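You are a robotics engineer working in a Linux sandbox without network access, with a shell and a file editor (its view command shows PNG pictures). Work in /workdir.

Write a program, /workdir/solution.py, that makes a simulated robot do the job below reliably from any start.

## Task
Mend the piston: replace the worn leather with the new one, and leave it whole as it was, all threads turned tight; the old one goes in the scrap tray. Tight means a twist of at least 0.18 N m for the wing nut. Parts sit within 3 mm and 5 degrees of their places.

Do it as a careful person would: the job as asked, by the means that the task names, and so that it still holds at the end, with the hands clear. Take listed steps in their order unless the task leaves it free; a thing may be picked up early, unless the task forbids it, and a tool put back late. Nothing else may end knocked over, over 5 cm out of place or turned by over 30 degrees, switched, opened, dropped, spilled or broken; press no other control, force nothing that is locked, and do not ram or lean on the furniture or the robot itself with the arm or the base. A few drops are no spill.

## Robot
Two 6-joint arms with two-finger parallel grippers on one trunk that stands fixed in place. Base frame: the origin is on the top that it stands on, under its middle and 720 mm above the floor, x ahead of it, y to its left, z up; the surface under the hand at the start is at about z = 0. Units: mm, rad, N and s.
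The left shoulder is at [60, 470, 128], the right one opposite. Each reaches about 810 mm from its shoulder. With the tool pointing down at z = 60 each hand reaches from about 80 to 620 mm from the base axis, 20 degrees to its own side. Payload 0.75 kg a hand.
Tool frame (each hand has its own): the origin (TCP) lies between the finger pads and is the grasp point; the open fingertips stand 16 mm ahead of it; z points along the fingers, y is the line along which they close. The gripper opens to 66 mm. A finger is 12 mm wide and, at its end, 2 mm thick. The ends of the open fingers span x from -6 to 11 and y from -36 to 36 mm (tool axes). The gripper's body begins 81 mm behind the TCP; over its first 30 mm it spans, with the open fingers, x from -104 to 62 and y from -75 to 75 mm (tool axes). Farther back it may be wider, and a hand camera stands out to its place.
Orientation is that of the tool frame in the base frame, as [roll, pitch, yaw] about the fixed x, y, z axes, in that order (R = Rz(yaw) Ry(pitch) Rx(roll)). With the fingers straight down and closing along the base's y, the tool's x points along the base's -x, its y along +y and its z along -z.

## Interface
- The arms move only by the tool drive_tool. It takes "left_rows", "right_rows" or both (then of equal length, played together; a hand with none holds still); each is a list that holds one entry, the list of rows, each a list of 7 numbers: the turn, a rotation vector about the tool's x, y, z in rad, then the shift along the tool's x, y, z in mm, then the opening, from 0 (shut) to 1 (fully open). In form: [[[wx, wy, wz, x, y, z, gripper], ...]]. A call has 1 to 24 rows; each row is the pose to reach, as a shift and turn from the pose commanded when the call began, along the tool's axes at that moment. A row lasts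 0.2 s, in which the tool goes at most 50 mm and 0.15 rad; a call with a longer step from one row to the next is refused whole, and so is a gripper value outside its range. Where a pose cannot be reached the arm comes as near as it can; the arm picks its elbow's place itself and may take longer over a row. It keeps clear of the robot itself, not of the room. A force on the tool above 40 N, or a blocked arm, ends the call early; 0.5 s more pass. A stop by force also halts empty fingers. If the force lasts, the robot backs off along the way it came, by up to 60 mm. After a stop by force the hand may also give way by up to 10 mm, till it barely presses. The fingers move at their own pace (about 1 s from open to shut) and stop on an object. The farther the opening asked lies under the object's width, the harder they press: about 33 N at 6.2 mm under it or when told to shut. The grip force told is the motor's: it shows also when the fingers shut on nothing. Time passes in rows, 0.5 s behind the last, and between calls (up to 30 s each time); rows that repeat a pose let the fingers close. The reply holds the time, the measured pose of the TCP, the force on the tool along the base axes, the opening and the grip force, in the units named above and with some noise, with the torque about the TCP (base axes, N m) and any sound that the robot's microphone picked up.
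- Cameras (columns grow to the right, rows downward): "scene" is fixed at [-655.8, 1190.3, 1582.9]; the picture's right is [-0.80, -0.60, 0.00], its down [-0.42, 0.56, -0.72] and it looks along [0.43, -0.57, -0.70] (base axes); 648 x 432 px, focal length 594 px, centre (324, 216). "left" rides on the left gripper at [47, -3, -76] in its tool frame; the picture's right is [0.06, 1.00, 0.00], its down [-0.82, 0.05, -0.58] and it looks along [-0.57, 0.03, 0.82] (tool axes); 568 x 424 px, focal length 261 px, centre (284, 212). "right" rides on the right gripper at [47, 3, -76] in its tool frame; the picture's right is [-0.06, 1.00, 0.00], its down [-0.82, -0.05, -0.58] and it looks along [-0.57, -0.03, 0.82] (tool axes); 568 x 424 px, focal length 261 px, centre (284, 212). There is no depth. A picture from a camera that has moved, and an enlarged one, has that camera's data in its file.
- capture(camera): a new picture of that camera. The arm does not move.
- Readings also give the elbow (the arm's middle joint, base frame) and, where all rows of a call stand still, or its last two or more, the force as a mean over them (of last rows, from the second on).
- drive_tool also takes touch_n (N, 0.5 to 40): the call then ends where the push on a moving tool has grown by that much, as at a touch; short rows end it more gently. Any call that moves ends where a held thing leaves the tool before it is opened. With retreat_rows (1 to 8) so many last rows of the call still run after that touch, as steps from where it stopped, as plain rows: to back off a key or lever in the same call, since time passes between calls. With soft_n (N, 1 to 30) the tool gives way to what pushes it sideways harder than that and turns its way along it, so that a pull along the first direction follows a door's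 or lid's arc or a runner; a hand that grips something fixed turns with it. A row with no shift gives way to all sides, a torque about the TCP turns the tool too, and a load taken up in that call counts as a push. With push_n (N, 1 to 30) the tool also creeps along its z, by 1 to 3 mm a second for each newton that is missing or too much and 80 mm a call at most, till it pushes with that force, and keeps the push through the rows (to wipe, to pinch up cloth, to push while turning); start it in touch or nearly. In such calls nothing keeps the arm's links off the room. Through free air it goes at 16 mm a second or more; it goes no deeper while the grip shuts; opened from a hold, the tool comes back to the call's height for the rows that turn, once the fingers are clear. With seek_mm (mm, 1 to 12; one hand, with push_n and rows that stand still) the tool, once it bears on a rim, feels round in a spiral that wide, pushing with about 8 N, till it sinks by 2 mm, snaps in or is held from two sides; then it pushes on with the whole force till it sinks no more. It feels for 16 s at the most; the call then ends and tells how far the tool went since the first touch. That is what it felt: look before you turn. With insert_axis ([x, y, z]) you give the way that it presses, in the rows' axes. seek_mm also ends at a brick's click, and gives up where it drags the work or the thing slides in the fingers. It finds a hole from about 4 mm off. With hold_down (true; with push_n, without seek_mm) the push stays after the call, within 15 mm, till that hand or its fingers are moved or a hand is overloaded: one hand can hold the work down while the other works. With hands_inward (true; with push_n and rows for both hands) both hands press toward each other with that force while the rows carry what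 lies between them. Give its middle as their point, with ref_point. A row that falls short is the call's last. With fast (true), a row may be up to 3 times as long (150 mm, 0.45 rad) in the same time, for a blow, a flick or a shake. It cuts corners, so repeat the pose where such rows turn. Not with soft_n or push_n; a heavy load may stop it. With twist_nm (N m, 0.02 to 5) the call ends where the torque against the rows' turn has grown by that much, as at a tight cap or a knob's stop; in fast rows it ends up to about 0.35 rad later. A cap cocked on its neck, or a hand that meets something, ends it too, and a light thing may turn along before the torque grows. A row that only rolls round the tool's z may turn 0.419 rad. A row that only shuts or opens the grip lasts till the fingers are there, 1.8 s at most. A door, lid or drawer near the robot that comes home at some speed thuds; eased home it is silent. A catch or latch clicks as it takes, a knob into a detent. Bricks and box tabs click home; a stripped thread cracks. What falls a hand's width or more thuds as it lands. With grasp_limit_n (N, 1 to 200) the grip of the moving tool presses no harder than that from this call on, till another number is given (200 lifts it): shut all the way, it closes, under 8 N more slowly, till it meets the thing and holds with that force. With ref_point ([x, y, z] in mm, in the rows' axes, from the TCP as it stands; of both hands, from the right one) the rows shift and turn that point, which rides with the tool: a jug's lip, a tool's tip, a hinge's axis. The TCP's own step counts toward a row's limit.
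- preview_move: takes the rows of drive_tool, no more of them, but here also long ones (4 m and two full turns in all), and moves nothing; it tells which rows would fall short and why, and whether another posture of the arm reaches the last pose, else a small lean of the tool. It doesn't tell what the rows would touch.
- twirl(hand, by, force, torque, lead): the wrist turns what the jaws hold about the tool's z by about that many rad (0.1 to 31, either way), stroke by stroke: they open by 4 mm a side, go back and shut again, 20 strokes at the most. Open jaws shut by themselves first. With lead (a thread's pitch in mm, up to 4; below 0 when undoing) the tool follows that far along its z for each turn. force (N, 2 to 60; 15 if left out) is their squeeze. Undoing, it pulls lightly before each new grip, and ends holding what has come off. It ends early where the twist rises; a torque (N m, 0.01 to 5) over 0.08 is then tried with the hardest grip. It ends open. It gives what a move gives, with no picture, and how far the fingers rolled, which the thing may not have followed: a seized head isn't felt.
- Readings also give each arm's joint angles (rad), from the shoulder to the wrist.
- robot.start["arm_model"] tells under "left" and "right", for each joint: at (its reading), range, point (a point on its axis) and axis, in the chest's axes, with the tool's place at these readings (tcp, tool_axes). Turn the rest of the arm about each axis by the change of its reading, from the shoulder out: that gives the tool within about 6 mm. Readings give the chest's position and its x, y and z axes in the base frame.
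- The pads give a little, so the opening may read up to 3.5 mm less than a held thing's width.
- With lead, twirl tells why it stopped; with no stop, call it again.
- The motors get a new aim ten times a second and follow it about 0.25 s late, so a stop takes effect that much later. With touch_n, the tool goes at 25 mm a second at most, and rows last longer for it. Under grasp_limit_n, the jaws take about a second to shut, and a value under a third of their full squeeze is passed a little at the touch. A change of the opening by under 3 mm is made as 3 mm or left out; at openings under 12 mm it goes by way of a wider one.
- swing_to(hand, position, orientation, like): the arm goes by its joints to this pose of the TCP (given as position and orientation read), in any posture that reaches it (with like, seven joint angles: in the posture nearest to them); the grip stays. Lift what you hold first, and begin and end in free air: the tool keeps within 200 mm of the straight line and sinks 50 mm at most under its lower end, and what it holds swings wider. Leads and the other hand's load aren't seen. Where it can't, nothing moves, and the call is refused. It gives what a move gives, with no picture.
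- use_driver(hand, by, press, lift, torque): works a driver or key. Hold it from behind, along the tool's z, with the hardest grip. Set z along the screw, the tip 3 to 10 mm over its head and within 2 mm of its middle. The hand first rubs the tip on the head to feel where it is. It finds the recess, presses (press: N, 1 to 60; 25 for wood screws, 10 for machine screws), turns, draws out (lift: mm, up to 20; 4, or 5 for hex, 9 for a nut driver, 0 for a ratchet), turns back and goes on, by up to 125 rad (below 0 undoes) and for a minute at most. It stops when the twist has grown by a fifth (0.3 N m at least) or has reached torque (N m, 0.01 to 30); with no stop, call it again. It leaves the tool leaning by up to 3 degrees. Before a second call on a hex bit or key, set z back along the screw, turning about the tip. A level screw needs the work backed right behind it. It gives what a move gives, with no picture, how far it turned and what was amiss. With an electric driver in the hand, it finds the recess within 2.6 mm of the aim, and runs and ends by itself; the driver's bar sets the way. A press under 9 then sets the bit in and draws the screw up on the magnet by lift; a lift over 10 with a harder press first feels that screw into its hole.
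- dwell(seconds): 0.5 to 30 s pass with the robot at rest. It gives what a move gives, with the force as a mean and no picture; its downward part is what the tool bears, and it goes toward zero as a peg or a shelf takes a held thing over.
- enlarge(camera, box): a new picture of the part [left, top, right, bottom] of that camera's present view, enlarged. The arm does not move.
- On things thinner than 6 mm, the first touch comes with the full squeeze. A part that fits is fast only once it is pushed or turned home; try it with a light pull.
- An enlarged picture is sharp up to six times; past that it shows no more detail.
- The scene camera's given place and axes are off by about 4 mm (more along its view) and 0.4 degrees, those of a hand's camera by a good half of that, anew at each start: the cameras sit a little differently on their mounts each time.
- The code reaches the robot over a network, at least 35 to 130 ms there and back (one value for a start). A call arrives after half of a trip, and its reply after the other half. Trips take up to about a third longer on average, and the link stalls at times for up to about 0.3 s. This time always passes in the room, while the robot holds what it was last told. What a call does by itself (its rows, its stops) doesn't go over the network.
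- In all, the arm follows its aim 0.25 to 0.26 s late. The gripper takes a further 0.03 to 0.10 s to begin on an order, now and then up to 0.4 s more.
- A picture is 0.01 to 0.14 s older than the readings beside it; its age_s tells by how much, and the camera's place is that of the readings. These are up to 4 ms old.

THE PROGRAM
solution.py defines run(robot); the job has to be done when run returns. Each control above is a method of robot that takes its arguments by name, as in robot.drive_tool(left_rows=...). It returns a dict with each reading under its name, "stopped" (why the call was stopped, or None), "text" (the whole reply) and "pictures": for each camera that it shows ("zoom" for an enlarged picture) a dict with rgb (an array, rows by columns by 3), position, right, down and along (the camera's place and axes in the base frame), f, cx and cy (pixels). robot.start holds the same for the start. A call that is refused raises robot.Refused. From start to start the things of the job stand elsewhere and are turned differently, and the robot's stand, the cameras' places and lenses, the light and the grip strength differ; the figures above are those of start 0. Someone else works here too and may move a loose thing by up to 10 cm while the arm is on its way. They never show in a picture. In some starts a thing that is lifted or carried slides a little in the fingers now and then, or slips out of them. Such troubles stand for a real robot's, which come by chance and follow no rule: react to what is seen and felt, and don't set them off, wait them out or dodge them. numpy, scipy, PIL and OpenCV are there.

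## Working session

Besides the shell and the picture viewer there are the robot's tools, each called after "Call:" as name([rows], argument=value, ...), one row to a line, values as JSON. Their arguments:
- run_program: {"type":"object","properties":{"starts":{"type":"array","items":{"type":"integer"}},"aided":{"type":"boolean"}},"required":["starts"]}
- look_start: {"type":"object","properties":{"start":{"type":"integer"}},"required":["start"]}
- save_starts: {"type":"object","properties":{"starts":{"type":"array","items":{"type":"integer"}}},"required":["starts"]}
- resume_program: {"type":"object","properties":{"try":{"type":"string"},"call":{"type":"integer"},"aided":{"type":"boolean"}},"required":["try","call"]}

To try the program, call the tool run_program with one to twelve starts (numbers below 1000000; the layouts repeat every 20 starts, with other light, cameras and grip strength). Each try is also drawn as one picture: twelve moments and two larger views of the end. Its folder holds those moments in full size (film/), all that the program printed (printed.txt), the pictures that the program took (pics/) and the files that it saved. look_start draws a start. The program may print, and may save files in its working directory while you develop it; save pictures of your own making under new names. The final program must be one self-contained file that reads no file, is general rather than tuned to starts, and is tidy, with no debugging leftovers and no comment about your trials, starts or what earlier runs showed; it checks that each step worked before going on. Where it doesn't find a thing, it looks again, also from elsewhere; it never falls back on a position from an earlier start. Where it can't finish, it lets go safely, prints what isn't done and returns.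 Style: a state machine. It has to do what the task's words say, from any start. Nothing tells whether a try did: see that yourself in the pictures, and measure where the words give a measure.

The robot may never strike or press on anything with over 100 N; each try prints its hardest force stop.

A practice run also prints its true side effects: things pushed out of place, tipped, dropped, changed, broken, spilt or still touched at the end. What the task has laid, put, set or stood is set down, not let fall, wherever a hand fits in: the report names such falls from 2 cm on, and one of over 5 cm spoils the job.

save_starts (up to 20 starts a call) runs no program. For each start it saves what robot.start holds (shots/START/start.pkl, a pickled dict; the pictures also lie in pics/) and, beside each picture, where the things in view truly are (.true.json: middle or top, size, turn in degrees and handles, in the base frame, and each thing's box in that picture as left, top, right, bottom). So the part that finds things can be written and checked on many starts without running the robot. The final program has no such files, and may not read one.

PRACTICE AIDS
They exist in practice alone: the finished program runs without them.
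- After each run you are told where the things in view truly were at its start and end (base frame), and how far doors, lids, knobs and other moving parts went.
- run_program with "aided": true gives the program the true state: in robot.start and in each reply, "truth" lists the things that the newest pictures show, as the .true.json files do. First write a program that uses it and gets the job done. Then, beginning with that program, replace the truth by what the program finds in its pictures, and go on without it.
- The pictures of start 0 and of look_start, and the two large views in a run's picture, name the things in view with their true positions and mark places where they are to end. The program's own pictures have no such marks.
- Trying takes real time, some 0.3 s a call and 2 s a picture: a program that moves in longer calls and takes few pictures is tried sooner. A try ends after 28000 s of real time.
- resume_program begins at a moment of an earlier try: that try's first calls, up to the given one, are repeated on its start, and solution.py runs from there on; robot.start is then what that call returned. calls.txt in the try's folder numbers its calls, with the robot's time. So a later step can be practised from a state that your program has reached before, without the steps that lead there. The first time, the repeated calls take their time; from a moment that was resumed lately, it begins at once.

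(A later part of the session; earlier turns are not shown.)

```bash
cd /workdir && wc -l src/*.py && cat mk.sh && cat ed.py && cat src/b_arm.py
```

```text
  400 src/a_vision.py
  218 src/b_arm.py
  738 src/c_job.py
 1356 total
cd /workdir; cat src/*.py dev.py > solution.py; python -c "import solution" && python -m pyflakes solution.py 2>/dev/null; rm -f dev.txt
def sub(p,*pairs):
    s=open(p).read()
    for a,b in pairs:
        assert s.count(a)==1,(a,s.count(a))
        s=s.replace(a,b)
    open(p,'w').write(s)
A,B,C='src/a_vision.py','src/b_arm.py','src/c_job.py'


def gap(a, b):
    """The shift and the turn that take pose b to pose a."""
    return np.r_[a.p - b.p, rotvec(a.R @ b.R.T)]


def displaced(pose, by):
    return Pose(pose.p + by[:3], turn(by[3:]) @ pose.R)


def tool_down(yaw, tilt=0.0):
    """Fingers down, the camera toward -x at yaw 0; a tilt swings the fingertips away from the camera's side."""
    return turn(UP * yaw) @ turn([0, -tilt, 0]) @ np.diag([-1.0, 1.0, -1.0])


def heading(tool):
    return np.arctan2(-tool.R[0, 1], tool.R[1, 1])


def hand_points(gape):
    """Points on the fingers and under the gripper's body, in the tool's frame."""
    sections = (((-4, 9), (0, 4), 16), ((-10, 13), (2, 13), -8), ((-19, 20), (5, 26), -30), ((-32, 28), (7, 41), -58))
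    fingers = [(x, side * (gape / 2 + y), z) for xs, ys, z in sections for x in xs for y in ys for side in (-1, 1)]
    return np.array(fingers + [(x, y, -81) for x in np.linspace(-104, 62, 9) for y in np.linspace(-75, 75, 8)])


class Trouble(Exception):
    """A step has not worked out."""


class Chain:
    """The arm's kinematics."""

    def __init__(self, start, hand):
        model, chest = start["arm_model"][hand], Pose(start["chest position"], np.array(start["chest axes"]).T)
        self.used = np.flatnonzero(np.any(model["axis"], axis=1))
        self.zero = np.array(model["at"])[self.used]
        self.axes = unit(np.array(model["axis"])[self.used] @ chest.R.T)
        self.points = chest.out(model["point"])[self.used]
        self.tcp = chest.out(model["tcp"])

    def jacobian(self, angles):
        link, axes, points = Pose(), [], []
        for axis, point, angle in zip(self.axes, self.points, angles - self.zero):
            axes.append(link.R @ axis)
            points.append(link.out(point))
            R = turn(axis * angle)
            link = link @ Pose(point - R @ point, R)
        return np.c_[np.cross(axes, link.out(self.tcp) - points), axes].T


class Arm:
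    """One arm with its hand and camera. Its poses are the readings, levelled by what the camera has seen."""

    def __init__(self, robot, hand):
        self.robot, self.hand, self.chain = robot, hand, Chain(robot.start, hand)
        self.shoulder, self.side = self.chain.points[1], 1 if hand == "left" else -1
        self.lean, self.opening, self.held, self.hold, self.calibrated = np.zeros(3), 1.0, None, None, False
        self.take(robot.start)
        self.aim, self.aim_known = self.reading, False
        self.mount = self.reading.inv() @ View(robot.start["pictures"][hand]).pose
        self.mount_error = np.zeros(3)

    def take(self, reply):
        def read(name):
            return reply[f"{self.hand}_{name}"]
        self.reading = Pose(read("position"), Rot.from_euler("xyz", read("orientation")).as_matrix())
        self.joints = np.array(read("joint angles"))
        self.force = np.array(reply.get(f"{self.hand}_mean force", read("wrist_force")))
        self.moment, self.width = np.array(read("moment")), read("gripper_width")

    def bearing(self, point):
        return np.arctan2(point[1] - self.shoulder[1], point[0] - self.shoulder[0])

    def level(self, point):
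        return turn(turn(UP * self.bearing(point)) @ self.lean)

    def relevel(self, seen_up):
        """Corrects the orientation readings so that what was seen as upright becomes so."""
        fix = between(seen_up, UP)
        self.lean = self.lean + turn(-UP * self.bearing(self.reading.p)) @ rotvec(fix)
        return Pose(self.reading.p - fix @ self.reading.p, fix)

    @property
    def pose(self):
        return Pose(self.reading.p, self.level(self.reading.p) @ self.reading.R)

    def twist(self, pose):
        """The wrist's roll at this pose: 0 with the camera on the shoulder's side, positive clockwise."""
        return wrap(self.bearing(pose.p) - heading(pose))

    def sync(self):
        """Commands the pose that is read, so that the command is known; in free air only."""
        pose = self.reading
        self.take(self.robot.swing_to(hand=self.hand, position=pose.p.tolist(), like=self.joints.tolist(),
                                      orientation=Rot.from_matrix(pose.R).as_euler("xyz").tolist()))
        self.aim, self.aim_known = pose, True

    def rows(self, way):
        steps = [self.aim.inv() @ pose for pose in way]
        return {self.hand + "_rows": [[[*rotvec(step.R).tolist(), *step.p.tolist(), self.opening] for step in steps]]}

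    def drive(self, way, **options):
        """Commands these poses, one a row; false if the call ended early."""
        for first in range(0, len(way), 24):
            batch = way[first:first + 24]
            reply = self.robot.drive_tool(**self.rows(batch), **options)
            self.take(reply)
            whole = not reply["stopped"] and "out of reach" not in reply["text"]
            self.aim, self.aim_known = (batch[-1], self.aim_known) if whole else (self.reading, False)
            if self.held and (self.width < 0.6 * self.held.width or "left the tool" in (reply["stopped"] or "")):
                self.lose()
            if not whole:
                return False
        return True

    def lose(self):
        part, self.held = self.held, None
        part.place, part.fallen = Pose((self.pose @ self.hold).p * [1, 1, 0] + 4 * UP), True
        raise Trouble(f"the {part.name} slipped from the fingers")

    def lead(self, goal):
        """How far the command has to run ahead of the tool for the joints to overcome their friction."""
        angles = self.joints[self.chain.used]
        J = self.chain.jacobian(angles)
        need, lead = (np.linalg.solve(J, gap(pose, self.reading)) * 1000 for pose in (goal, self.aim))
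        reach = across(goal.p - self.shoulder)
        low, high = np.array([-1.5, -0.082 * reach, -12, -1.5, -3, -5]), np.array([1.5, -4, 0, 1.5, 2, -3])
        lead = np.select([need > 0.7, need < -0.7], [np.maximum(lead, high), np.minimum(lead, low)],
                         np.clip(lead, 0.75 * low + 0.25 * high, 0.25 * low + 0.75 * high))
        return J @ np.clip(lead, low - 7, high + 7) / 1000

    def path(self, target, step):
        """The poses to command on the straight way to the target; the wrist turns the way that it has room for."""
        start, goal = self.reading, Pose(target.p, self.level(target.p).T @ target.R)
        swing = wrap(self.bearing(goal.p) - self.bearing(start.p))
        yaw = swing - self.twist(goal) + self.twist(start)
        tip = rotvec(turn(-UP * yaw) @ goal.R @ start.R.T)
        lead, shift = self.lead(Pose(goal.p, turn(UP * swing) @ turn(tip) @ start.R)), goal.p - start.p
        count = int(max(np.linalg.norm(shift) / step, np.hypot(yaw, np.linalg.norm(tip)) / 0.09)) + 1
        return [displaced(Pose(start.p + s * shift, turn(UP * s * yaw) @ turn(s * tip) @ start.R), lead)
                for s in np.arange(count + 1) / count]

    def reaches(self, target):
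        return "fall short" not in self.robot.preview_move(**self.rows(self.path(target, 30)[::-4][::-1]))["text"]

    def move(self, target, step=30.0):
        way = self.path(target, step)
        return self.drive(way[:-2] + [way[-2] @ screw(0, 0.05), way[-1], way[-1]])

    def settle(self, target, slack=0.6, height_slack=1.0, tries=6):
        for _ in range(tries + 1):
            miss = gap(target, self.pose)
            if across(miss) < slack and abs(miss[2]) < height_slack and np.linalg.norm(miss[3:]) < 0.02:
                return True
            self.move(target, step=12)
        return False

    def slide(self, target, step, push=4.0):
        """Goes up or down the vertical through the target, step by step; false where something holds it back."""
        sense = np.sign(target.p[2] - self.pose.p[2])
        free, stalls = [3.0], 0
        while (rest := sense * (target.p[2] - self.pose.p[2])) > 1.0:
            before, stride = self.pose.p[2], min(rest, step)
            self.move(target + UP * sense * (stride - rest))
            drag = -sense * self.force[2]
            if sense * (self.pose.p[2] - before) > 0.4 * stride:
                free, stalls = free + [drag], 0
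            else:
                stalls += 1
            if stalls > 4 or (stalls and drag > np.median(free) + push) or drag > 25:
                return False
        return True

    def strain(self, target, limit):
        """Like slide, but against a tight fit: the command runs farther ahead till the force reaches the limit."""
        sense, ahead = np.sign(target.p[2] - self.pose.p[2]), 5.0
        while (rest := sense * (target.p[2] - self.pose.p[2])) > 1.0:
            before = self.pose.p[2]
            self.move(target + UP * sense * (ahead - rest))
            gained = sense * (self.pose.p[2] - before)
            if ahead > 45 or (gained < 1.5 and -sense * self.force[2] > limit):
                return False
            ahead = max(5.0, ahead + 4 - gained)
        return True

    def roll(self, angle, step=0.4, hold=0, **options):
        count = int(abs(angle) / step) + 1
        way = [self.aim @ screw(0, angle * (i + 1) / count) for i in range(count)]
        return self.drive(way + way[-1:] * hold, **options)

    def jaws(self, width, **options):
        self.opening = min(width / 66, 1.0)
        self.drive([self.aim], **options)

    def calibrate(self):
        """Measures how the camera sits on its mount by the open fingers in its picture."""
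        view = View(self.robot.capture(camera=self.hand)["pictures"][self.hand])
        self.mount_error, share = find_fingers(view, view.pose @ self.mount.inv())
        return share > 0.85

    def frame(self, picture):
        view = View(picture)
        read = view.pose @ self.mount.inv()
        tool = Pose(read.p, self.level(read.p) @ read.R)
        view.pose = tool @ (self.mount + -self.mount_error)
        view.cover_fingers(tool, self.width)
        return view

    def look(self):
        return self.frame(self.robot.capture(camera=self.hand)["pictures"][self.hand])

    def zoom(self, view, point, radius):
        half = np.array([4 / 3, 1]) * np.clip(radius * view.f / view.pose.into(point)[2], 36, 200)
        middle = np.clip(view.project(point), half, view.size - half)
        box = [int(x) for x in np.r_[middle - half, middle + half]]
        return self.frame(self.robot.enlarge(camera=self.hand, box=box)["pictures"]["zoom"])
```

```bash
cd /workdir && cat src/c_job.py | head -520
```

```text
@dataclass(eq=False)
class Part:
    name: str
    body: Turned
    seat: float     # the height of its underside on the rod
    grip: float     # the height of the TCP over its underside
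    width: float    # what the fingers read when they hold it
    gape: float     # the opening with which they come and go
    squeeze: float
    rests: tuple    # the tilts about its y, and the turns about its axis, at which it may lie after a fall
    place: Pose = None
    fallen: bool = False

    @property
    def askew(self):
        return bool(self.place.tilt > (0.5 if self.body is NUT else 0.13))

    def plain(self, tool):
        """Whether a hand at this pose takes the part standing, by its round body."""
        return not self.askew and (self.body is not NUT or bool(abs(tool.R[:, 1] @ self.place.R[:, 0]) < 0.7))

    def opening(self, tool):
        return self.gape if self.plain(tool) else 66


def footing(pose):
    """Where a part at this pose would have its underside if it were turned upright about its middle."""
    return pose.out(11 * UP) - 11 * UP


class State(Enum):
    SURVEY = "find the piston, the spares and the scrap tray"
    UNSCREW = "unscrew the wing nut"
    PARK_NUT = "take the wing nut off"
    PARK_FOLLOWER = "take the follower off"
    SCRAP_LEATHER = "put the worn leather in the scrap tray"
    FIT_LEATHER = "fit the new leather"
    FIT_FOLLOWER = "fit the follower"
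    FIT_NUT = "set the wing nut on the rod"
    SCREW_DOWN = "screw the wing nut down"
    TIGHTEN = "tighten the wing nut"
    INSPECT = "check the result"


TIP = 118.0             # the height of the rod's end
LOOSE = 111.0           # the height at which the nut lies on the first turn of the thread
ROLL_END = 2.85         # the wrist's range, either way
FORK_PLAY = 0.92        # how far the fork turns before it bears on the wings
TIGHT = 0.4             # N m as read, with a margin for the wrist's friction over the 0.18 asked for
BOX_FOUND = 1.0         # the least score of a box's outline
PART_FOUND = 0.7        # the least share of a part's edges that has to be seen
PART_ON_ROD = 0.82      # the same on the rod, whose own edges lend some
LEAFLET = 135           # how far beyond the board's middle the leaflet's easel may begin
LEAN = 0.6              # how far the hand leans at most, to right a part that has fallen
TRIES = 8


class Job:
    def __init__(self, robot):
        self.arms, self.mishaps = [Arm(robot, "left"), Arm(robot, "right")], (Trouble, robot.Refused)
        askew = (0.3, 0), (0.6, 0), (np.pi, 0)
        self.nut = Part("wing nut", NUT, 104, 19.5, 18, 36, 200, (*askew, (0.4, 1.57), (1.57, 1.24), (1.57, 1.9)))
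        self.follower = Part("follower", FOLLOWER, 74, 30, 20, 35, 200, (*askew, (2.0, 0)))
        self.worn = Part("worn leather", LEATHER, 70, 23, 52, 66, 18, (*askew, (1.57, 0), (2.7, 0)))
        self.new = Part("new leather", LEATHER, 70, 19.5, 52, 66, 18, self.worn.rests)
        self.parts = [self.worn, self.new, self.follower, self.nut]
        self.stack = [self.worn, self.follower, self.nut]
        self.stand = self.board = self.tray = self.fitter = self.helper = None

    # Getting about

    def over(self, arm, point, height, yaw=None):
        """The tool pose with the fingertips' middle that high over the point. The helper's hand leans outward."""
        lean = arm is not self.fitter
        if yaw is None:
            yaw = arm.bearing(point) if lean else 0.0
        return Pose(point + UP * height, tool_down(yaw, 0.3 * lean)) @ Pose([-2.5, 0, 0])

    def room(self, tool, gape=66, but=None):
        """How far the hand at this pose stays over the things on the table."""
        points = tool.out(hand_points(gape)) - UP * self.stand.p[2]
        stand, tray, board = (np.abs(box.into(points)[:, :2]) for box in (self.stand, self.tray, self.board))
        tops = [18 * (stand < [73, 58]).all(1), 40 * (stand < 39).all(1),
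                90 * (across(stand) < 32), 128 * (across(stand) < 26),
                TRAY.top * (np.abs(tray.max(1) - 63) < 6),
                np.where(board[:, 1] > 100, 30, BOARD.top) * (board < [83, 113]).all(1),
                np.minimum(1.3 * (points[:, 0] - self.board.p[0] - LEAFLET), 270)]
        for part in self.parts:
            if part.place and part is not but and not self.by_rod(part):
                radius, height = part.body.bounds
                foot = footing(part.place) - UP * self.stand.p[2]
                tops.append((foot[2] + height) * (across(points - foot) < radius + 3))
        return np.min(points[:, 2] - np.max(tops, 0))

    def cleared(self, tool):
        return tool + UP * max(0.0, 12 - self.room(tool))

    def choose(self, arm, part, poses, cost):
        """Of these tool poses at the part, the one of least cost that has room and is in reach."""
        gapes = [min(arm.width + 16, 66) if arm.held else part.opening(tool) for tool in poses]
        cramp = [max(-3 - self.room(tool, gape, part), 0) for tool, gape in zip(poses, gapes)]
        for i in np.argsort([cost(tool) + 0.08 * mm for tool, mm in zip(poses, cramp)]):
            if cramp[i] < 7 and arm.reaches(poses[i]):
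                note('choose', part.name, 'cost', cost(poses[i]), 'cramp', cramp[i], 'yaw', heading(poses[i]), 'lean', np.pi - poses[i].tilt)
                return poses[i]
        raise Trouble(f"there is no room for the hand at the {part.name}")

    def eased(self, arm, pose):
        """The pose without a strong lean, with which the wrist could not rise or go far."""
        usual = self.over(arm, pose.p, 0).axis
        return Pose(pose.p, between(pose.axis, usual) @ pose.R) if pose.axis @ usual < np.cos(0.22) else pose

    def travel(self, arm, target):
        """Goes to the target over everything on the table, and no higher than that takes."""
        def raised(pose):
            floor = np.interp(across(pose.p - self.stand.p), [75, 150], [140, 50]) + (arm.held.grip if arm.held else 20)
            return self.cleared(self.eased(arm, pose) + UP * max(0.0, floor - pose.p[2]))

        if not arm.aim_known:
            arm.move(self.cleared(self.eased(arm, arm.pose) + 40 * UP))
            arm.sync()
        start = arm.pose
        low = min(start.p[2], target.p[2])
        shares = np.linspace(0, 1, int(across(target.p - start.p) / 70) + 2)[1:-1]
        way = [Pose((start.p + s * (target.p - start.p)) * [1, 1, 0] + UP * low, target.R) for s in shares]
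        if across(target.p - start.p) > 8 or abs(arm.twist(target) - arm.twist(start)) > 0.3:
            for pose in map(raised, [start, *way, target]):
                if np.linalg.norm(pose.p - arm.pose.p) > 6 and np.linalg.norm(pose.p - target.p) > 1:
                    if not arm.move(pose):
                        raise Trouble("the way is barred")
        arm.move(target)

    def rise(self, arm):
        if arm.pose.p[2] < 190:
            arm.move(self.eased(arm, arm.pose) + UP * (200 - arm.pose.p[2]))

    def rest(self, arm):
        home = Pose([170, arm.side * 300, 260], tool_down(0))
        if np.linalg.norm(home.p - arm.pose.p) > 20:
            self.rise(arm)
            arm.move(home)

    def use(self, arm):
        for other in self.arms:
            if other is not arm:
                self.rest(other)
        return arm

    # Looking

    def models(self, parts, base=0.0):
        return [(HUB if part is self.nut else part.body, screw(part.seat - base)) for part in parts]

    def see_stand(self, arm):
        """Measures the stand from where the hand is, and levels the arm by the rod."""
        view = arm.look()
        pose, score = find_box(view, PLATE, self.stand.p, 110)
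        if score < BOX_FOUND:
            return False
        plate, rod = [(PLATE, Pose())], [(ROD, Pose())]
        below = self.models(part for part in self.stack if part is not self.nut)
        nut = self.models([self.nut] * (self.nut in self.stack))
        bare, whole = Model(plate, rod + below + nut), Model(plate + rod + below, nut)
        wide = [20, 20, 20, 0.1, 0.1, 0.1]
        outline, _ = fit([view], bare, pose, wide, [10, 6, 4, 3, 2])
        pose, _ = fit([view], whole, search_lean(view, whole, outline), wide, [1.5, 1.5, 1.2])
        close = arm.zoom(view, pose.out(90 * UP), 38)
        pose, share = fit([view, close], whole, pose, [2, 2, 2, 0.01, 0.01, 0.01], [1.2, 1, 0.8])
        if not nut:
            pose, _ = fit([view, close], Model(plate + rod, below), pose, [1, 1, 1, 0.01, 0.01, 0.01], [1.2, 0.8, 0.6])
        note('stand', score, share, pose.out(TIP * UP), pose.axis[:2] * 57.3)
        if share > (0.8 if arm.lean.any() else 0.6) and pose.axis[2] > np.cos(0.15):
            self.stand = arm.relevel(pose.axis) @ pose
            return True
        if not arm.lean.any():
            return False
        level = Pose(outline.p, turn(UP * outline.yaw))
        self.stand, share = fit([view], bare, level, [20, 20, 20, 1e-4, 1e-4, 0.1], [6, 4, 3, 2, 1.5])
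        note('plate only', share, self.stand.out(TIP * UP))
        return share > 0.6

    def visit_stand(self, arm, yaw=None):
        """Brings the open hand straight over the rod and measures the stand from there."""
        if arm.opening < 1:
            arm.jaws(66)
        height = 150 if across(arm.pose.p - self.stand.p) < 8 else 175
        for attempt in range(6):
            aimed = self.stand.p
            self.travel(arm, self.over(arm, aimed, 150, yaw) @ screw(150 - height))
            if not self.see_stand(arm):
                height = 200 + 30 * attempt
            elif height == 150 and across(self.stand.p - aimed) < 5:
                return
            else:
                height = 150
        raise Trouble("the piston is not in sight")

    def see(self, arm, part, guesses, half, rise, lean=0.03, screens=(), least=PART_FOUND):
        """The part's pose near one of the guesses, or None."""
        body = Squeezed(LEATHER, 0.92) if part is arm.held and part.body is LEATHER else part.body
        view, model = arm.look(), Model([(body, Pose())], screens)
        pose, score = search(view, model, guesses, half, rise, balance=part.fallen)[0]
        pose, _ = fit([view], model, pose, [4, 4, 3, lean, lean, 0.2], [2, 1.5, 1.2])
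        close = arm.zoom(view, pose.out(12 * UP), 34)
        if part is self.nut and pose.tilt < 0.8:
            hub = Model([(HUB, Pose())], [(NUT, Pose()), *screens])
            pose, _ = fit_finely(close, hub, pose, [10, 10, 10, lean, lean, 0.001])
            pose, share = fit([close], model, pose, [0.01, 0.01, 0.01, 0.001, 0.001, 0.2], [1.5, 1, 0.8, 0.6])
        else:
            pose, share = fit_finely(close, model, pose, [10, 10, 10, lean, lean, lean])
        note('see', part.name, score, share, pose.p, pose.axis[:2] * 57.3, 'tool', view.tool.into(pose.p), part=part)
        return pose if share > least and self.right_colour(close, part, pose) else None

    def right_colour(self, view, part, pose):
        """Tells the tan leather from the worn grey one, and a fallen part of brass or steel from what lies round it."""
        red, yellow = tint(view, part.body, pose)
        if part.body is LEATHER:
            return (red + yellow > 0.62) == (part is self.new)
        return not part.fallen or (yellow > max(0.55, red + 0.2) if part is self.follower else yellow < 0.5)

    def upright(self, part, point):
        turns = np.arange(0, np.pi, 0.13) if part is self.nut else [0.0]
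        return [Pose(point) @ screw(0, angle) for angle in turns]

    def lying(self, part, point):
        """The poses, other than upright, in which the part may lie there; none unless it has fallen."""
        return [Pose(point + 11 * UP, turn(UP * angle) @ turn([0, tilt, 0])) @ screw(-11, spin)
                for tilt, spin in part.rests * part.fallen for angle in np.arange(0, 6.2, np.pi / 9)]

    def see_loose(self, arm, part, hint):
        upright = self.upright(part, footing(hint))
        if not part.fallen:
            return self.see(arm, part, upright, 14, 5)
        return (self.see(arm, part, [hint], 14, 16, lean=0.3)
                or self.see(arm, part, upright + self.lying(part, footing(hint)), 14, 16, lean=0.3))

    def on_rod(self, arm, part):
        """The part's pose on the rod, or None if it is not there."""
        seat = (part.seat + LOOSE) / 2 if part is self.nut else part.seat
        screens = [(ROD, screw(-seat))] + self.models((p for p in self.stack if p.seat != part.seat), seat)
        rise, least = (7, PART_ON_ROD) if part is self.nut else (3, PART_ON_ROD + 0.04)
        pose = self.see(arm, part, self.upright(part, self.stand.out(seat * UP)), 1, 5, screens=screens, least=least)
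        if pose:
            off = self.stand.into(pose.p) - seat * UP
            if across(off) < 3 and abs(off[2]) < rise and across(pose.axis) < 0.1:
                part.place = pose
                return pose

    def by_rod(self, part):
        return across(part.place.p - self.stand.p) < 20

    def seated(self, arm, part):
        """Whether the part is on its seat. One that hangs higher up the rod is pushed home first."""
        def seen():
            self.visit_stand(arm)
            return bool(self.on_rod(arm, part))

        may_hang = part is not self.nut and self.by_rod(part)
        there = not (may_hang and part.fallen and part.body is LEATHER) and seen()
        if may_hang and not there:
            self.press_home(arm, part)
            there = seen()
        self.stack = [p for p in self.stack if p is not part] + [part] * there
        part.fallen = part.fallen and not there
        return there

    def look_past(self, arm):
        """A view in which the part in the hand, if there is one, counts for nothing."""
        view = arm.look()
        if arm.held:
            view.cover_body(arm.held.body, arm.pose @ arm.hold)
        return view

    def check_stand(self, arm):
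        pose, score = find_box(self.look_past(arm), PLATE, self.stand.p, 110)
        note('check', score, pose.p - self.stand.p)
        if score < BOX_FOUND or across(pose.p - self.stand.p) > 15:
            raise Trouble("the stand is not where it was")

    def in_hand(self, arm):
        """Measures how the held part sits in the fingers."""
        part = arm.held
        for leans, least in (([0], PART_FOUND), (np.linspace(-0.36, 0.36, 7), 0.6)):
            guesses = [arm.pose @ Pose(R=turn([0, lean, 0])) @ arm.hold for lean in leans]
            if pose := self.see(arm, part, guesses, 7, 8, lean=0.1, least=least):
                arm.hold = arm.pose.inv() @ pose
                return
        raise Trouble(f"the {part.name} is not seen in the fingers")

    def scan(self, arm, part, centre):
        """Looks from high up for the part within a hand's length of the centre; the likeliest poses, best first."""
        ground = np.array([np.clip(centre[0], 120, self.board.p[0] + LEAFLET), centre[1], self.stand.p[2] + 4])
        way = (ground - [25, 0, 0] - arm.shoulder) * [1, 1, 0]
        reach = np.clip(across(way), 180, 470)
        self.rise(arm)
        self.travel(arm, Pose(arm.shoulder * [1, 1, 0] + unit(way) * reach + 290 * UP, tool_down(0)))
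        view = arm.look()
        whole = Model([(part.body, Pose())])
        core = Model([(HUB, Pose())]) if part is self.nut else whole
        hints = search(arm.zoom(view, ground, 140), core, [Pose(ground)], 130, 0, 5)
        if part.fallen:
            view.cover_body(ROD, self.stand)
            for other in self.parts:
                if other.place and other is not part:
                    view.cover_body(other.body, other.place)
            others = search(view, whole, self.lying(part, ground), 130, 0, 30, balance=True)
            hints += [(pose, score) for pose, score in others if self.right_colour(view, part, pose)][:6]
        found = []
        for pose, _ in hints:
            point = footing(pose)
            if across(point - self.stand.p) > 25 and point[0] < self.board.p[0] + LEAFLET + 15:
                close, lean = arm.zoom(view, point + 11 * UP, 50), 0.3 if part.fallen else 0.02
                guesses = self.upright(part, point) + self.lying(part, point)
                pose, _ = search(close, whole, guesses, 6, 0, balance=part.fallen)[0]
                pose, share = fit([close], whole, pose, [4, 4, 2, lean, lean, 0.1], [2, 1.5, 1.2, 1])
                note('scan', part.name, share, self.right_colour(close, part, pose), pose.p, pose.tilt * 57.3, part=part)
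                if share > PART_FOUND and self.right_colour(close, part, pose):
                    found.append((share, pose))
        return [pose for _, pose in sorted(found, key=lambda item: -item[0])[:3]]

    def locate(self, arm, part):
        """Finds a loose part where it was last seen or round there, and leaves the hand over it."""
        ring = [part.place.p + turn(UP * angle) @ [160, 0, 0] for angle in np.arange(6) * np.pi / 3]
        centres = [part.place.p, self.tray.p if arm is self.helper else self.board.p, *ring, self.stand.p]
        scans = (pose for centre in centres for pose in self.scan(arm, part, centre))
        for hint in chain([] if part.fallen else [part.place], scans):
            above = self.cleared(self.over(arm, footing(hint), 85))
            if arm.reaches(above):
                self.travel(arm, above)
                if pose := self.see_loose(arm, part, hint):
                    part.place = pose
                    return
        part.fallen = True
        raise Trouble(f"the {part.name} is not found")

    def free_spot(self, arm):
        """Looks the board over for the place on it that lies farthest from its edges and from all else."""
        for _ in range(3):
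            aimed = self.board.p
            self.travel(arm, Pose(aimed * [1, 1, 0] + [-45, 0, 300], tool_down(0)))
            view = self.look_past(arm)
            board, score = find_box(view, BOARD, aimed, 110)
            if score > BOX_FOUND:
                self.board = board
            if score > BOX_FOUND and across(board.p - aimed) < 40:
                break
        x, y = np.meshgrid(np.arange(-80, 81, 2.0), np.arange(-110, 111, 2.0))
        points = self.board.out(np.stack([x, y, 0 * x + BOARD.top + self.stand.p[2]], -1))
        bare = view.read(materials(view)["pale"] + 1 - view.free, view.project(points)) > 0.5
        bare = np.pad(cv2.medianBlur(bare.astype(np.uint8), 5), 1)
        room = 2 * cv2.distanceTransform(bare, cv2.DIST_L2, 5)[1:-1, 1:-1]
        merit = np.minimum(room, 36) - np.maximum(np.abs(y) - 62, 0) - 0.02 * np.abs(points[..., 0] - 200)
        for part in (self.new, self.nut, self.follower):
            if part.place and part not in self.stack:
                merit -= 0.4 * np.maximum(80 - across(points - part.place.p), 0)
        merit -= 0.4 * np.maximum(150 - across(points - self.stand.p), 0)
        note('spot', score, self.board.p, np.degrees(self.board.yaw), merit.max(), points.reshape(-1, 3)[merit.argmax()])
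        return points.reshape(-1, 3)[merit.argmax()]

    # Handling

    def wing_yaw(self, arm, twist):
        """The tool's yaw that puts the wings between the fingers, with the wrist's roll nearest to this twist."""
        wanted = arm.bearing(self.nut.place.p) - twist
        return wanted + wrap(self.nut.place.yaw - wanted, np.pi)

    def close_on(self, arm, part, target):
        """Comes down on the part from just above it and grips it."""
        plain = part.plain(target)
        if not arm.slide(target, 9 if plain else 4):
            short = max(arm.pose.p[2] - target.p[2], 0)
            if short > (2.5 if plain else 10):
                raise Trouble(f"the fingers met something over the {part.name}")
            target = target if plain else target + UP * short
        arm.settle(target, 0.9, 1.2, 4)
        arm.jaws(0, grasp_limit_n=part.squeeze)
        for _ in range(3):
            if arm.width > part.width + 2.5:
                arm.drive([arm.aim] * 3)
        if not part.width - 5 < arm.width < (part.width + 5 if plain else 60):
            raise Trouble(f"the fingers missed the {part.name}")
        if plain and part is not self.nut:
            part.place = Pose(part.place.p, turn(UP * heading(arm.pose)))
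        arm.held, arm.hold, part.fallen = part, arm.pose.inv() @ part.place, not plain

    def let_go(self, arm):
        part, arm.held = arm.held, None
        arm.move(arm.pose)
        part.place = arm.pose @ arm.hold
        arm.jaws(66 if part.fallen else part.gape)
        arm.slide(arm.pose + 24 * UP, 12)

    def take_off(self, arm, part, yaw=None):
        """Grips the top part on the rod and draws it off; false if it holds fast."""
        part.place = Pose(self.stand.p * [1, 1, 0] + UP * part.place.p[2], part.place.R)
        arm.jaws(part.gape)
        self.close_on(arm, part, self.over(arm, part.place.p, part.grip, yaw))
        clear = arm.pose + UP * (self.stand.p[2] + TIP + 10 - part.place.p[2])
        if not (arm.strain(clear, 22) if part.body is LEATHER else arm.slide(clear, 5, 6)):
            self.let_go(arm)
            return False
        self.stack.remove(part)
        self.in_hand(arm)
        return True

    def choose_grip(self, arm, part):
        """The tool pose for a loose part: closing along a level line, and as near to the part's axis as room allows."""
        def grips(closing, point, depth, step=np.pi):
            return [Pose(point, tool_down(yaw, lean)) @ Pose([-2.5, 0, -depth]) for lean in np.linspace(-LEAN, LEAN, 9)
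                    for yaw in np.arctan2(-closing[0], closing[1]) + np.arange(0, 6.2, step)]

        def cost(tool):
            return (np.linalg.norm(tool.axis + axis) + 2 * abs(tool.R[:, 1] @ place.axis) + 0.7 * (not part.plain(tool))
                    + 0.1 * abs(wrap(heading(tool) - heading(usual))))

        if not part.askew:
            part.place = Pose(footing(part.place), turn(UP * part.place.yaw))
        place = part.place
        usual = self.over(arm, place.p, part.grip, self.wing_yaw(arm, -0.9 * arm.side) if part is self.nut else None)
        axis = place.axis if part.askew else -usual.axis
        if part is self.nut:
            by_hub = grips(place.R[:, 1], place.out(6 * UP), 6 if part.askew else part.grip - 6)
            by_wings = grips(place.R[:, 0], place.out(17.5 * UP), 8)
            poses = (by_hub if abs(place.R[2, 1]) < 0.7 else []) + (by_wings if abs(place.R[2, 0]) < 0.5 else [])
        elif part.askew:
            poses = grips(np.cross(UP, axis), place.out((part.grip - 11) * UP), 8, np.pi if across(axis) > 0.35 else np.pi / 6)
        else:
            poses = grips(usual.R[:, 1], place.out(part.grip * UP), 0, np.pi / 6)
        return self.choose(arm, part, poses, cost)

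    def pick(self, arm, part, grip):
        """Measures a loose part once more from close by, and lifts it with this grip."""
        arm.jaws(part.opening(grip))
        self.travel(arm, grip + 32 * UP)
        pose = self.see(arm, part, [part.place], 7, 3, 0.2 if part.askew else 0.03, least=0.5 if part.fallen else PART_FOUND)
        if not pose:
            raise Trouble(f"the {part.name} has moved")
        grip, part.place = grip + (footing(pose) - footing(part.place)), pose
        self.close_on(arm, part, grip)
        arm.slide(arm.pose + 16 * UP, 8)

    def carrying(self, arm, point, yaw=0.0):
        """The tool pose that holds the part upright, or as nearly as the hand can, with its underside at the point."""
        usual = screw(0, yaw) @ self.over(arm, point, 0)
        R, lean = usual.R, np.arctan2(-arm.hold.axis[0], -arm.hold.axis[2])
        if abs(lean) < LEAN:
            R = between(R @ arm.hold.axis, UP) @ R
        elif arm.held is not self.worn:
            R = tool_down(heading(usual), LEAN * np.sign(lean))
        return Pose(point - R @ arm.hold.p, R)

    def set_down(self, arm, point):
        """Lowers the held part onto the point till it bears there, and lets go."""
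        usual, (radius, height) = self.carrying(arm, point), arm.held.body.bounds
        axis = usual.R @ arm.hold.axis
        dip = radius * across(axis) + height * max(-axis[2], 0)
        poses = [self.carrying(arm, point + dip * UP, yaw) for yaw in np.arange(0, 6.2, np.pi / 6)]
        tool = self.choose(arm, arm.held, poses, lambda pose: 0.1 * abs(wrap(heading(pose) - heading(usual))))
        self.travel(arm, tool + 16 * UP)
        arm.slide(tool + UP * (-14 - dip / 2), 3)
        self.let_go(arm)

    def put_on(self, arm, part):
        """Lowers the held part over the rod onto its seat and lets go of it there."""
        def at(height, aside=0.0):
            return self.carrying(arm, self.stand.p + UP * height + aside)

        def height():
            return (arm.pose @ arm.hold).p[2] - self.stand.p[2]

        self.travel(arm, at(TIP + 16))
        self.check_stand(arm)
        asides = [np.zeros(3)] * 2 + [turn(UP * 2.4 * i) @ [1.0 + 0.2 * i, 0, 0] for i in range(10)]
        for attempt, aside in enumerate(asides):
            self.in_hand(arm)
            arm.settle(at(TIP + 7, aside), 0.7, 3, 3)
            if not arm.slide(at(TIP - 9, aside), 2.5) and part.body is LEATHER:
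                arm.strain(at(TIP - 9, aside), 12 + attempt)
            arm.move(arm.pose)
            self.in_hand(arm)
            note('threading', height(), (arm.pose @ arm.hold).p - self.stand.p, part=part)
            if height() < TIP - 4:
                break
            arm.strain(at(TIP + 9, aside), 20)
        else:
            raise Trouble(f"the {part.name} does not go over the rod")
        for aside in asides[1:6]:
            if part.body is LEATHER:
                arm.strain(at(part.seat - 5, aside), 16)
            else:
                arm.slide(at(part.seat - 4, aside), 4, 6)
            if height() < (LOOSE if part is self.nut else part.seat) + 2.5:
                break
            note('caught', height(), part=part)
            arm.strain(at(min(height() + 4, TIP - 6), aside), 16)
        note('seated', height(), (arm.pose @ arm.hold).p - self.stand.p, part=part)
        self.let_go(arm)

    def press_home(self, arm, part):
        """Pushes what hangs on the rod down to its seat, with a finger on either side of the rod."""
        face = part.body.profile.corners[-1, 1]
        self.travel(arm, self.over(arm, self.stand.p, TIP + 50))
        arm.jaws(14)
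        arm.slide(self.over(arm, self.stand.p, TIP + 14), 9)
        arm.strain(self.over(arm, self.stand.p, part.seat + face + 10), 17)
        arm.slide(self.over(arm, self.stand.p, 150), 12)

    def roll_axis(self, arm):
        """Where the TCP has to be for the wrist to roll about the rod: the mean of two views half a turn apart."""
        self.visit_stand(arm)
        first, half_turn = self.stand.p + TIP * UP, -np.pi * np.sign(arm.twist(arm.pose))
        lean = arm.lean
        arm.roll(half_turn)
        seen = self.see_stand(arm)
        arm.lean = (arm.lean + lean) / 2
        return (first + self.stand.p + TIP * UP) / 2 if seen else first

    def stroke(self, arm, tip, wings, sense, **options):
```

```bash
cd /workdir && sed -n 520,740p src/c_job.py; cat dev.py; cat ov.sh
```

```text
    def stroke(self, arm, tip, wings, sense, **options):
        """Sets the fingers like a fork over the wings and turns them to the end of the wrist's range."""
        end = sense * ROLL_END
        twist = end - sense * (1.6 + (sense * (end - wings) - 1.6) % np.pi)
        arm.roll(twist - arm.twist(arm.pose))
        arm.settle(Pose(tip + 7 * UP, tool_down(arm.bearing(tip) - twist)), 1.2, 2, 4)
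        arm.jaws(27, grasp_limit_n=200)
        if arm.width > 30:
            raise Trouble("the fork met the wings' ends")
        whole = arm.roll(end - arm.twist(arm.pose), **options)
        wings = arm.twist(arm.pose) - sense * FORK_PLAY
        arm.jaws(66)
        return wings, whole

    def see_nut(self, arm):
        """The nut's height on the rod, and the wrist's roll that lies along its wings."""
        self.visit_stand(arm)
        pose = self.on_rod(arm, self.nut)
        if not pose:
            raise Trouble("the wing nut is not seen on the rod")
        return pose.p[2] - self.stand.p[2], arm.bearing(pose.p) - pose.yaw

    # The states; each returns the next

    def survey(self):
        best = {box: (None, 0.0) for box in (PLATE, BOARD, TRAY)}
        for arm in self.arms:
            arm.sync()
        for x, y in ((150, 130), (240, 130), (150, 280), (90, 180)):
            for arm in self.arms:
                arm.move(Pose([x, arm.side * y, 320], tool_down(0)))
                arm.calibrated = arm.calibrated or arm.calibrate()
                view = arm.look()
                for box in best:
                    found = find_box(view, box, [x + 50, arm.side * y], 200)
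                    best[box] = max(best[box], found, key=lambda item: item[1])
            note('survey', *[(p.p, s) for p, s in best.values()])
            if min(score for _, score in best.values()) > BOX_FOUND and all(arm.calibrated for arm in self.arms):
                break
        else:
            raise Trouble("not everything is in sight")
        self.stand, self.board, self.tray = (pose for pose, _ in best.values())
        self.fitter, self.helper = (min(self.arms, key=lambda arm: across(arm.shoulder - pose.p))
                                    for pose in (self.board, self.tray))
        arm = self.use(self.fitter)
        self.visit_stand(arm)
        for part in self.stack:
            part.place = self.stand + part.seat * UP
        found = self.scan(arm, self.new, self.board.p)
        self.new.place = found[0] if found else self.board + BOARD.top * UP
        if not found:
            self.locate(arm, self.new)
        return State.UNSCREW

    def unscrew(self):
        arm = self.use(self.fitter)
        height, wings = self.see_nut(arm)
        tip = self.roll_axis(arm)
        for _ in range(int(np.clip((LOOSE - height) / 0.5, 2, 12) + 2)):
            wings, _ = self.stroke(arm, tip, wings, -1)
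        return State.PARK_NUT

    def park(self, part):
        """Takes a part off the rod and stands it on the board; false if it holds fast."""
        arm = self.use(self.fitter)
        spot = self.free_spot(arm)
        if self.seated(arm, part):
            yaw = self.wing_yaw(arm, -1.2 * arm.side) if part is self.nut else None
            self.travel(arm, self.over(arm, self.stand.p, 150, yaw))
            if not self.take_off(arm, part, yaw):
                return False
        elif part.fallen:
            self.locate(arm, part)
            self.pick(arm, part, self.choose_grip(arm, part))
        if arm.held:
            self.set_down(arm, spot)
        self.locate(arm, part)
        return True

    def park_nut(self):
        return State.PARK_FOLLOWER if self.park(self.nut) else State.UNSCREW

    def park_follower(self):
        return State.SCRAP_LEATHER if self.park(self.follower) else State.PARK_FOLLOWER

    def see_tray(self, arm):
        """Measures the tray from a little behind and beside it, where the hand does not hide it."""
        for height in (180, 240, 290):
            back = turn(UP * arm.bearing(self.tray.p)) @ [-0.4 * height, -60 * arm.side, 0]
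            self.travel(arm, self.over(arm, self.tray.p + back, height))
            pose, score = find_box(self.look_past(arm), TRAY, self.tray.p, 110)
            note('tray', score, pose.p)
            if score > BOX_FOUND:
                self.tray = pose + UP * self.stand.p[2]
                return
        raise Trouble("the scrap tray is not in sight")

    def in_tray(self, arm):
        self.see_tray(arm)
        self.locate(arm, self.worn)
        place = self.tray.into(footing(self.worn.place))
        return np.abs(place[:2]).max() < 40 and place[2] < 18

    def scrap_leather(self):
        arm = self.use(self.helper)
        if self.by_rod(self.worn) and self.seated(arm, self.worn):
            self.take_off(arm, self.worn)
        elif self.in_tray(arm):
            return State.INSPECT if self.nut in self.stack else State.FIT_LEATHER
        else:
            self.pick(arm, self.worn, self.choose_grip(arm, self.worn))
        if arm.held:
            self.see_tray(arm)
            self.set_down(arm, self.tray.p + 4 * UP)
        return State.SCRAP_LEATHER

    def fit_part(self, part):
        """True once the part is seen on the rod; till then each call brings it a step nearer to that."""
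        arm = self.use(self.fitter)
        if self.seated(arm, part):
            return True
        self.locate(arm, part)
        grip = self.choose_grip(arm, part)
        if not part.plain(grip) or across(grip.axis) > 0.05:
            spot = self.free_spot(arm)
            self.pick(arm, part, grip)
            self.set_down(arm, spot)
        else:
            self.pick(arm, part, grip)
            self.put_on(arm, part)
            self.stack.append(part)
        return False

    def fit_leather(self):
        return State.FIT_FOLLOWER if self.fit_part(self.new) else State.FIT_LEATHER

    def fit_follower(self):
        return State.FIT_NUT if self.fit_part(self.follower) else State.FIT_FOLLOWER

    def fit_nut(self):
        return State.SCREW_DOWN if self.fit_part(self.nut) else State.FIT_NUT

    def screw_down(self):
        arm = self.use(self.fitter)
        height, wings = self.see_nut(arm)
        tip = self.roll_axis(arm)
        for _ in range(15):
            wings, whole = self.stroke(arm, tip, wings, 1, step=0.1, twist_nm=0.12)
            note('stroke', whole, part=self.nut)
            if not whole:
                return State.TIGHTEN
        return State.SCREW_DOWN

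    def tighten(self):
        arm = self.use(self.fitter)
        height, _ = self.see_nut(arm)
        if height > self.nut.seat + 2.5:
            return State.SCREW_DOWN
        yaw = self.wing_yaw(arm, -0.4)
        self.visit_stand(arm, yaw)
        self.nut.place = Pose(self.stand.p + UP * self.nut.seat, self.nut.place.R)
        arm.jaws(self.nut.gape)
        self.close_on(arm, self.nut, self.over(arm, self.nut.place.p, self.nut.grip, yaw))
        arm.held = None
        arm.move(arm.pose)
        twists, tight = [0.0], False
        while not tight and arm.twist(arm.pose) < ROLL_END:
            arm.roll(0.06 if twists[-1] < TIGHT / 2 else 0.03, hold=2)
            twists.append(arm.moment[2])
            tight = min(twists[-3:]) > TIGHT or twists[-1] > 2 * TIGHT
            note('tighten', twists[-1], part=self.nut)
        arm.roll(-0.04)
        arm.jaws(66)
        return State.INSPECT if tight else State.SCREW_DOWN

    def inspect(self):
        arm = self.use(self.fitter)
        height, _ = self.see_nut(arm)
        if abs(height - self.nut.seat) > 2.5:
            return State.SCREW_DOWN
        return None if self.in_tray(self.use(self.helper)) else State.SCRAP_LEATHER

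    def recover(self):
        """Empties both hands: the worn leather is laid in the tray, any other part on the board."""
        for arm in self.arms:
            if arm.held:
                self.set_down(arm, self.tray.p + 4 * UP if arm.held is self.worn else self.free_spot(arm))
            if arm.opening < 1:
                arm.jaws(max(arm.width + 14, 36))
                arm.slide(arm.pose + 30 * UP, 10)
                arm.jaws(66)

    def withdraw(self):
        for arm in self.arms:
            self.rest(arm)

    def work(self):
        state, visits, upset = State.SURVEY, Counter(), False
        while state and visits[state] < TRIES:
            visits[state] += 1
            note('STATE', state.name)
            try:
                if upset:
                    self.recover()
                state, upset = getattr(self, state.name.lower())(), False
            except self.mishaps as mishap:
                print(f"Trying to {state.value}: {mishap}.")
                upset = True
        for step in (self.recover, self.withdraw):
            with suppress(*self.mishaps):
                step()
        if state:
            print("Not done:", "; ".join(s.value for s in list(State)[list(State).index(state):]))
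        else:
            print("The piston is mended.")


def run(robot):
    Job(robot).work()


import pickle, sys, time
np.set_printoptions(precision=2,suppress=True,linewidth=250)
LOG=[]; TRUTH={}
import builtins
OUT=open('dev.txt','w')
def print(*a): builtins.print(*a,file=OUT,flush=True)
def who():
    f=sys._getframe(2); names=[]
    while f and len(names)<4:
        if f.f_code.co_name not in ('drive','<lambda>','logdrive','move','dropping'): names.append(f.f_code.co_name)
        if f.f_code.co_name=='run': break
        f=f.f_back
    return '<'.join(names[:3])
class Spy:
    def __init__(s,r):
        s.r=r; s.start=r.start; s.n=0; s.Refused=r.Refused; LOG.append(('start',r.start))
        for h in ('left','right'):
            if h not in s.start['pictures']: s.start['pictures'][h]=r.capture(camera=h)['pictures'][h]
    def __getattr__(s,k):
        def call(**kw):
            r=getattr(s.r,k)(**kw); s.n+=1; s.last=r
            for t in r.get('truth',[]): TRUTH[t['name']]=t
            return r
        return call
def tr(*names):
    return ' '.join('%s %s y%s t%s'%(t['name'][:4],t['centre'],t['yaw'],t['tilt']) for t in TRUTH.values() if 'centre' in t and any(n in t['name'] for n in names))
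def note(*a,part=None):
    t=TRUTH.get({'follower':'brass follower'}.get(part.name,part.name)) if part else None
    print(*['%.2f'%x if isinstance(x,(float,np.floating)) else x for x in a],'| true %s y%s t%s'%(t['centre'],t['yaw'],t['tilt']) if t else '')
_drive,_frame=Arm.drive,Arm.frame
def drive(s,way,**o):
    try: return _drive(s,way,**o)
    finally: logdrive(s)
def logdrive(s):
    r=s.robot.last; h=s.hand
    if h+'_joint angles' not in r: return
    LOG.append(('move',dict(r,pictures={},cmd=(s.aim.p,s.aim.R),hand=h,n=s.robot.n)))
    lag=np.linalg.solve(s.chain.jacobian(s.joints[s.chain.used]),gap(s.aim,s.reading))*1000
    print('  #%d'%s.robot.n,who(),h[0],'t',r['clock'],'p',s.pose.p,'lead',lag.round().astype(int),'F',s.force.round(1),'Mz',s.moment[2],'q7 %.2f'%r[h+'_joint angles'][6],'w',s.width,r[h+'_finger_force'],*[l for l in r['text'].split('\n') if not l.startswith(('left_','right_','chest','clock','right joints allow','left joints allow'))])
def frame(s,pic):
    v=_frame(s,pic)
    small=dict(pic,rgb=cv2.imencode('.jpg',pic['rgb'],[1,97,cv2.IMWRITE_JPEG_SAMPLING_FACTOR,cv2.IMWRITE_JPEG_SAMPLING_FACTOR_444])[1])
    LOG.append(('pic',dict(pic=small,n=s.robot.n,who=who(),cam=(v.pose.p,v.pose.R),tool=(v.tool.p,v.tool.R),width=s.width,hand=s.hand,truth=dict(TRUTH))))
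    return v
Arm.drive,Arm.frame=drive,frame
_run=run
def run(robot):
    t=time.time(),time.process_time()
    try: _run(Spy(robot))
    except Exception:
        import traceback; print(traceback.format_exc()); raise
    finally:
        pickle.dump(LOG,open('log.pkl','wb'))
        print('real %.0f cpu %.0f'%(time.time()-t[0],time.process_time()-t[1]))
# ov.sh runprefix : one-glance overview of runs
for r in $(ls -d /workdir/runs/$1_* | sort -t t -k3 -n); do echo "== $(basename $r) $(grep '^STATE' $r/dev.txt | awk '{split($2,a,"_"); printf "%s%s ", substr(a[1],1,2), substr(a[2],1,1)}') thr:$(grep -c ^threading $r/dev.txt) tw:$(grep ^tighten $r/dev.txt | tail -1 | cut -d' ' -f2) $(grep -c '^The piston is mended' $r/dev.txt)"
grep -E "^(Trying|Not done|plate only|caught|Traceback)" $r/dev.txt | cut -c1-120 | uniq | head -${2:-5}; grep "^scan" $r/dev.txt | awk '{print $2}' | uniq -c | tail -n +2 | head -3;  grep -E "^  #" $r/dev.txt | grep -iE "sound|heard|thud|crack|click" | cut -c1-40,120-260 | head -3; done
```

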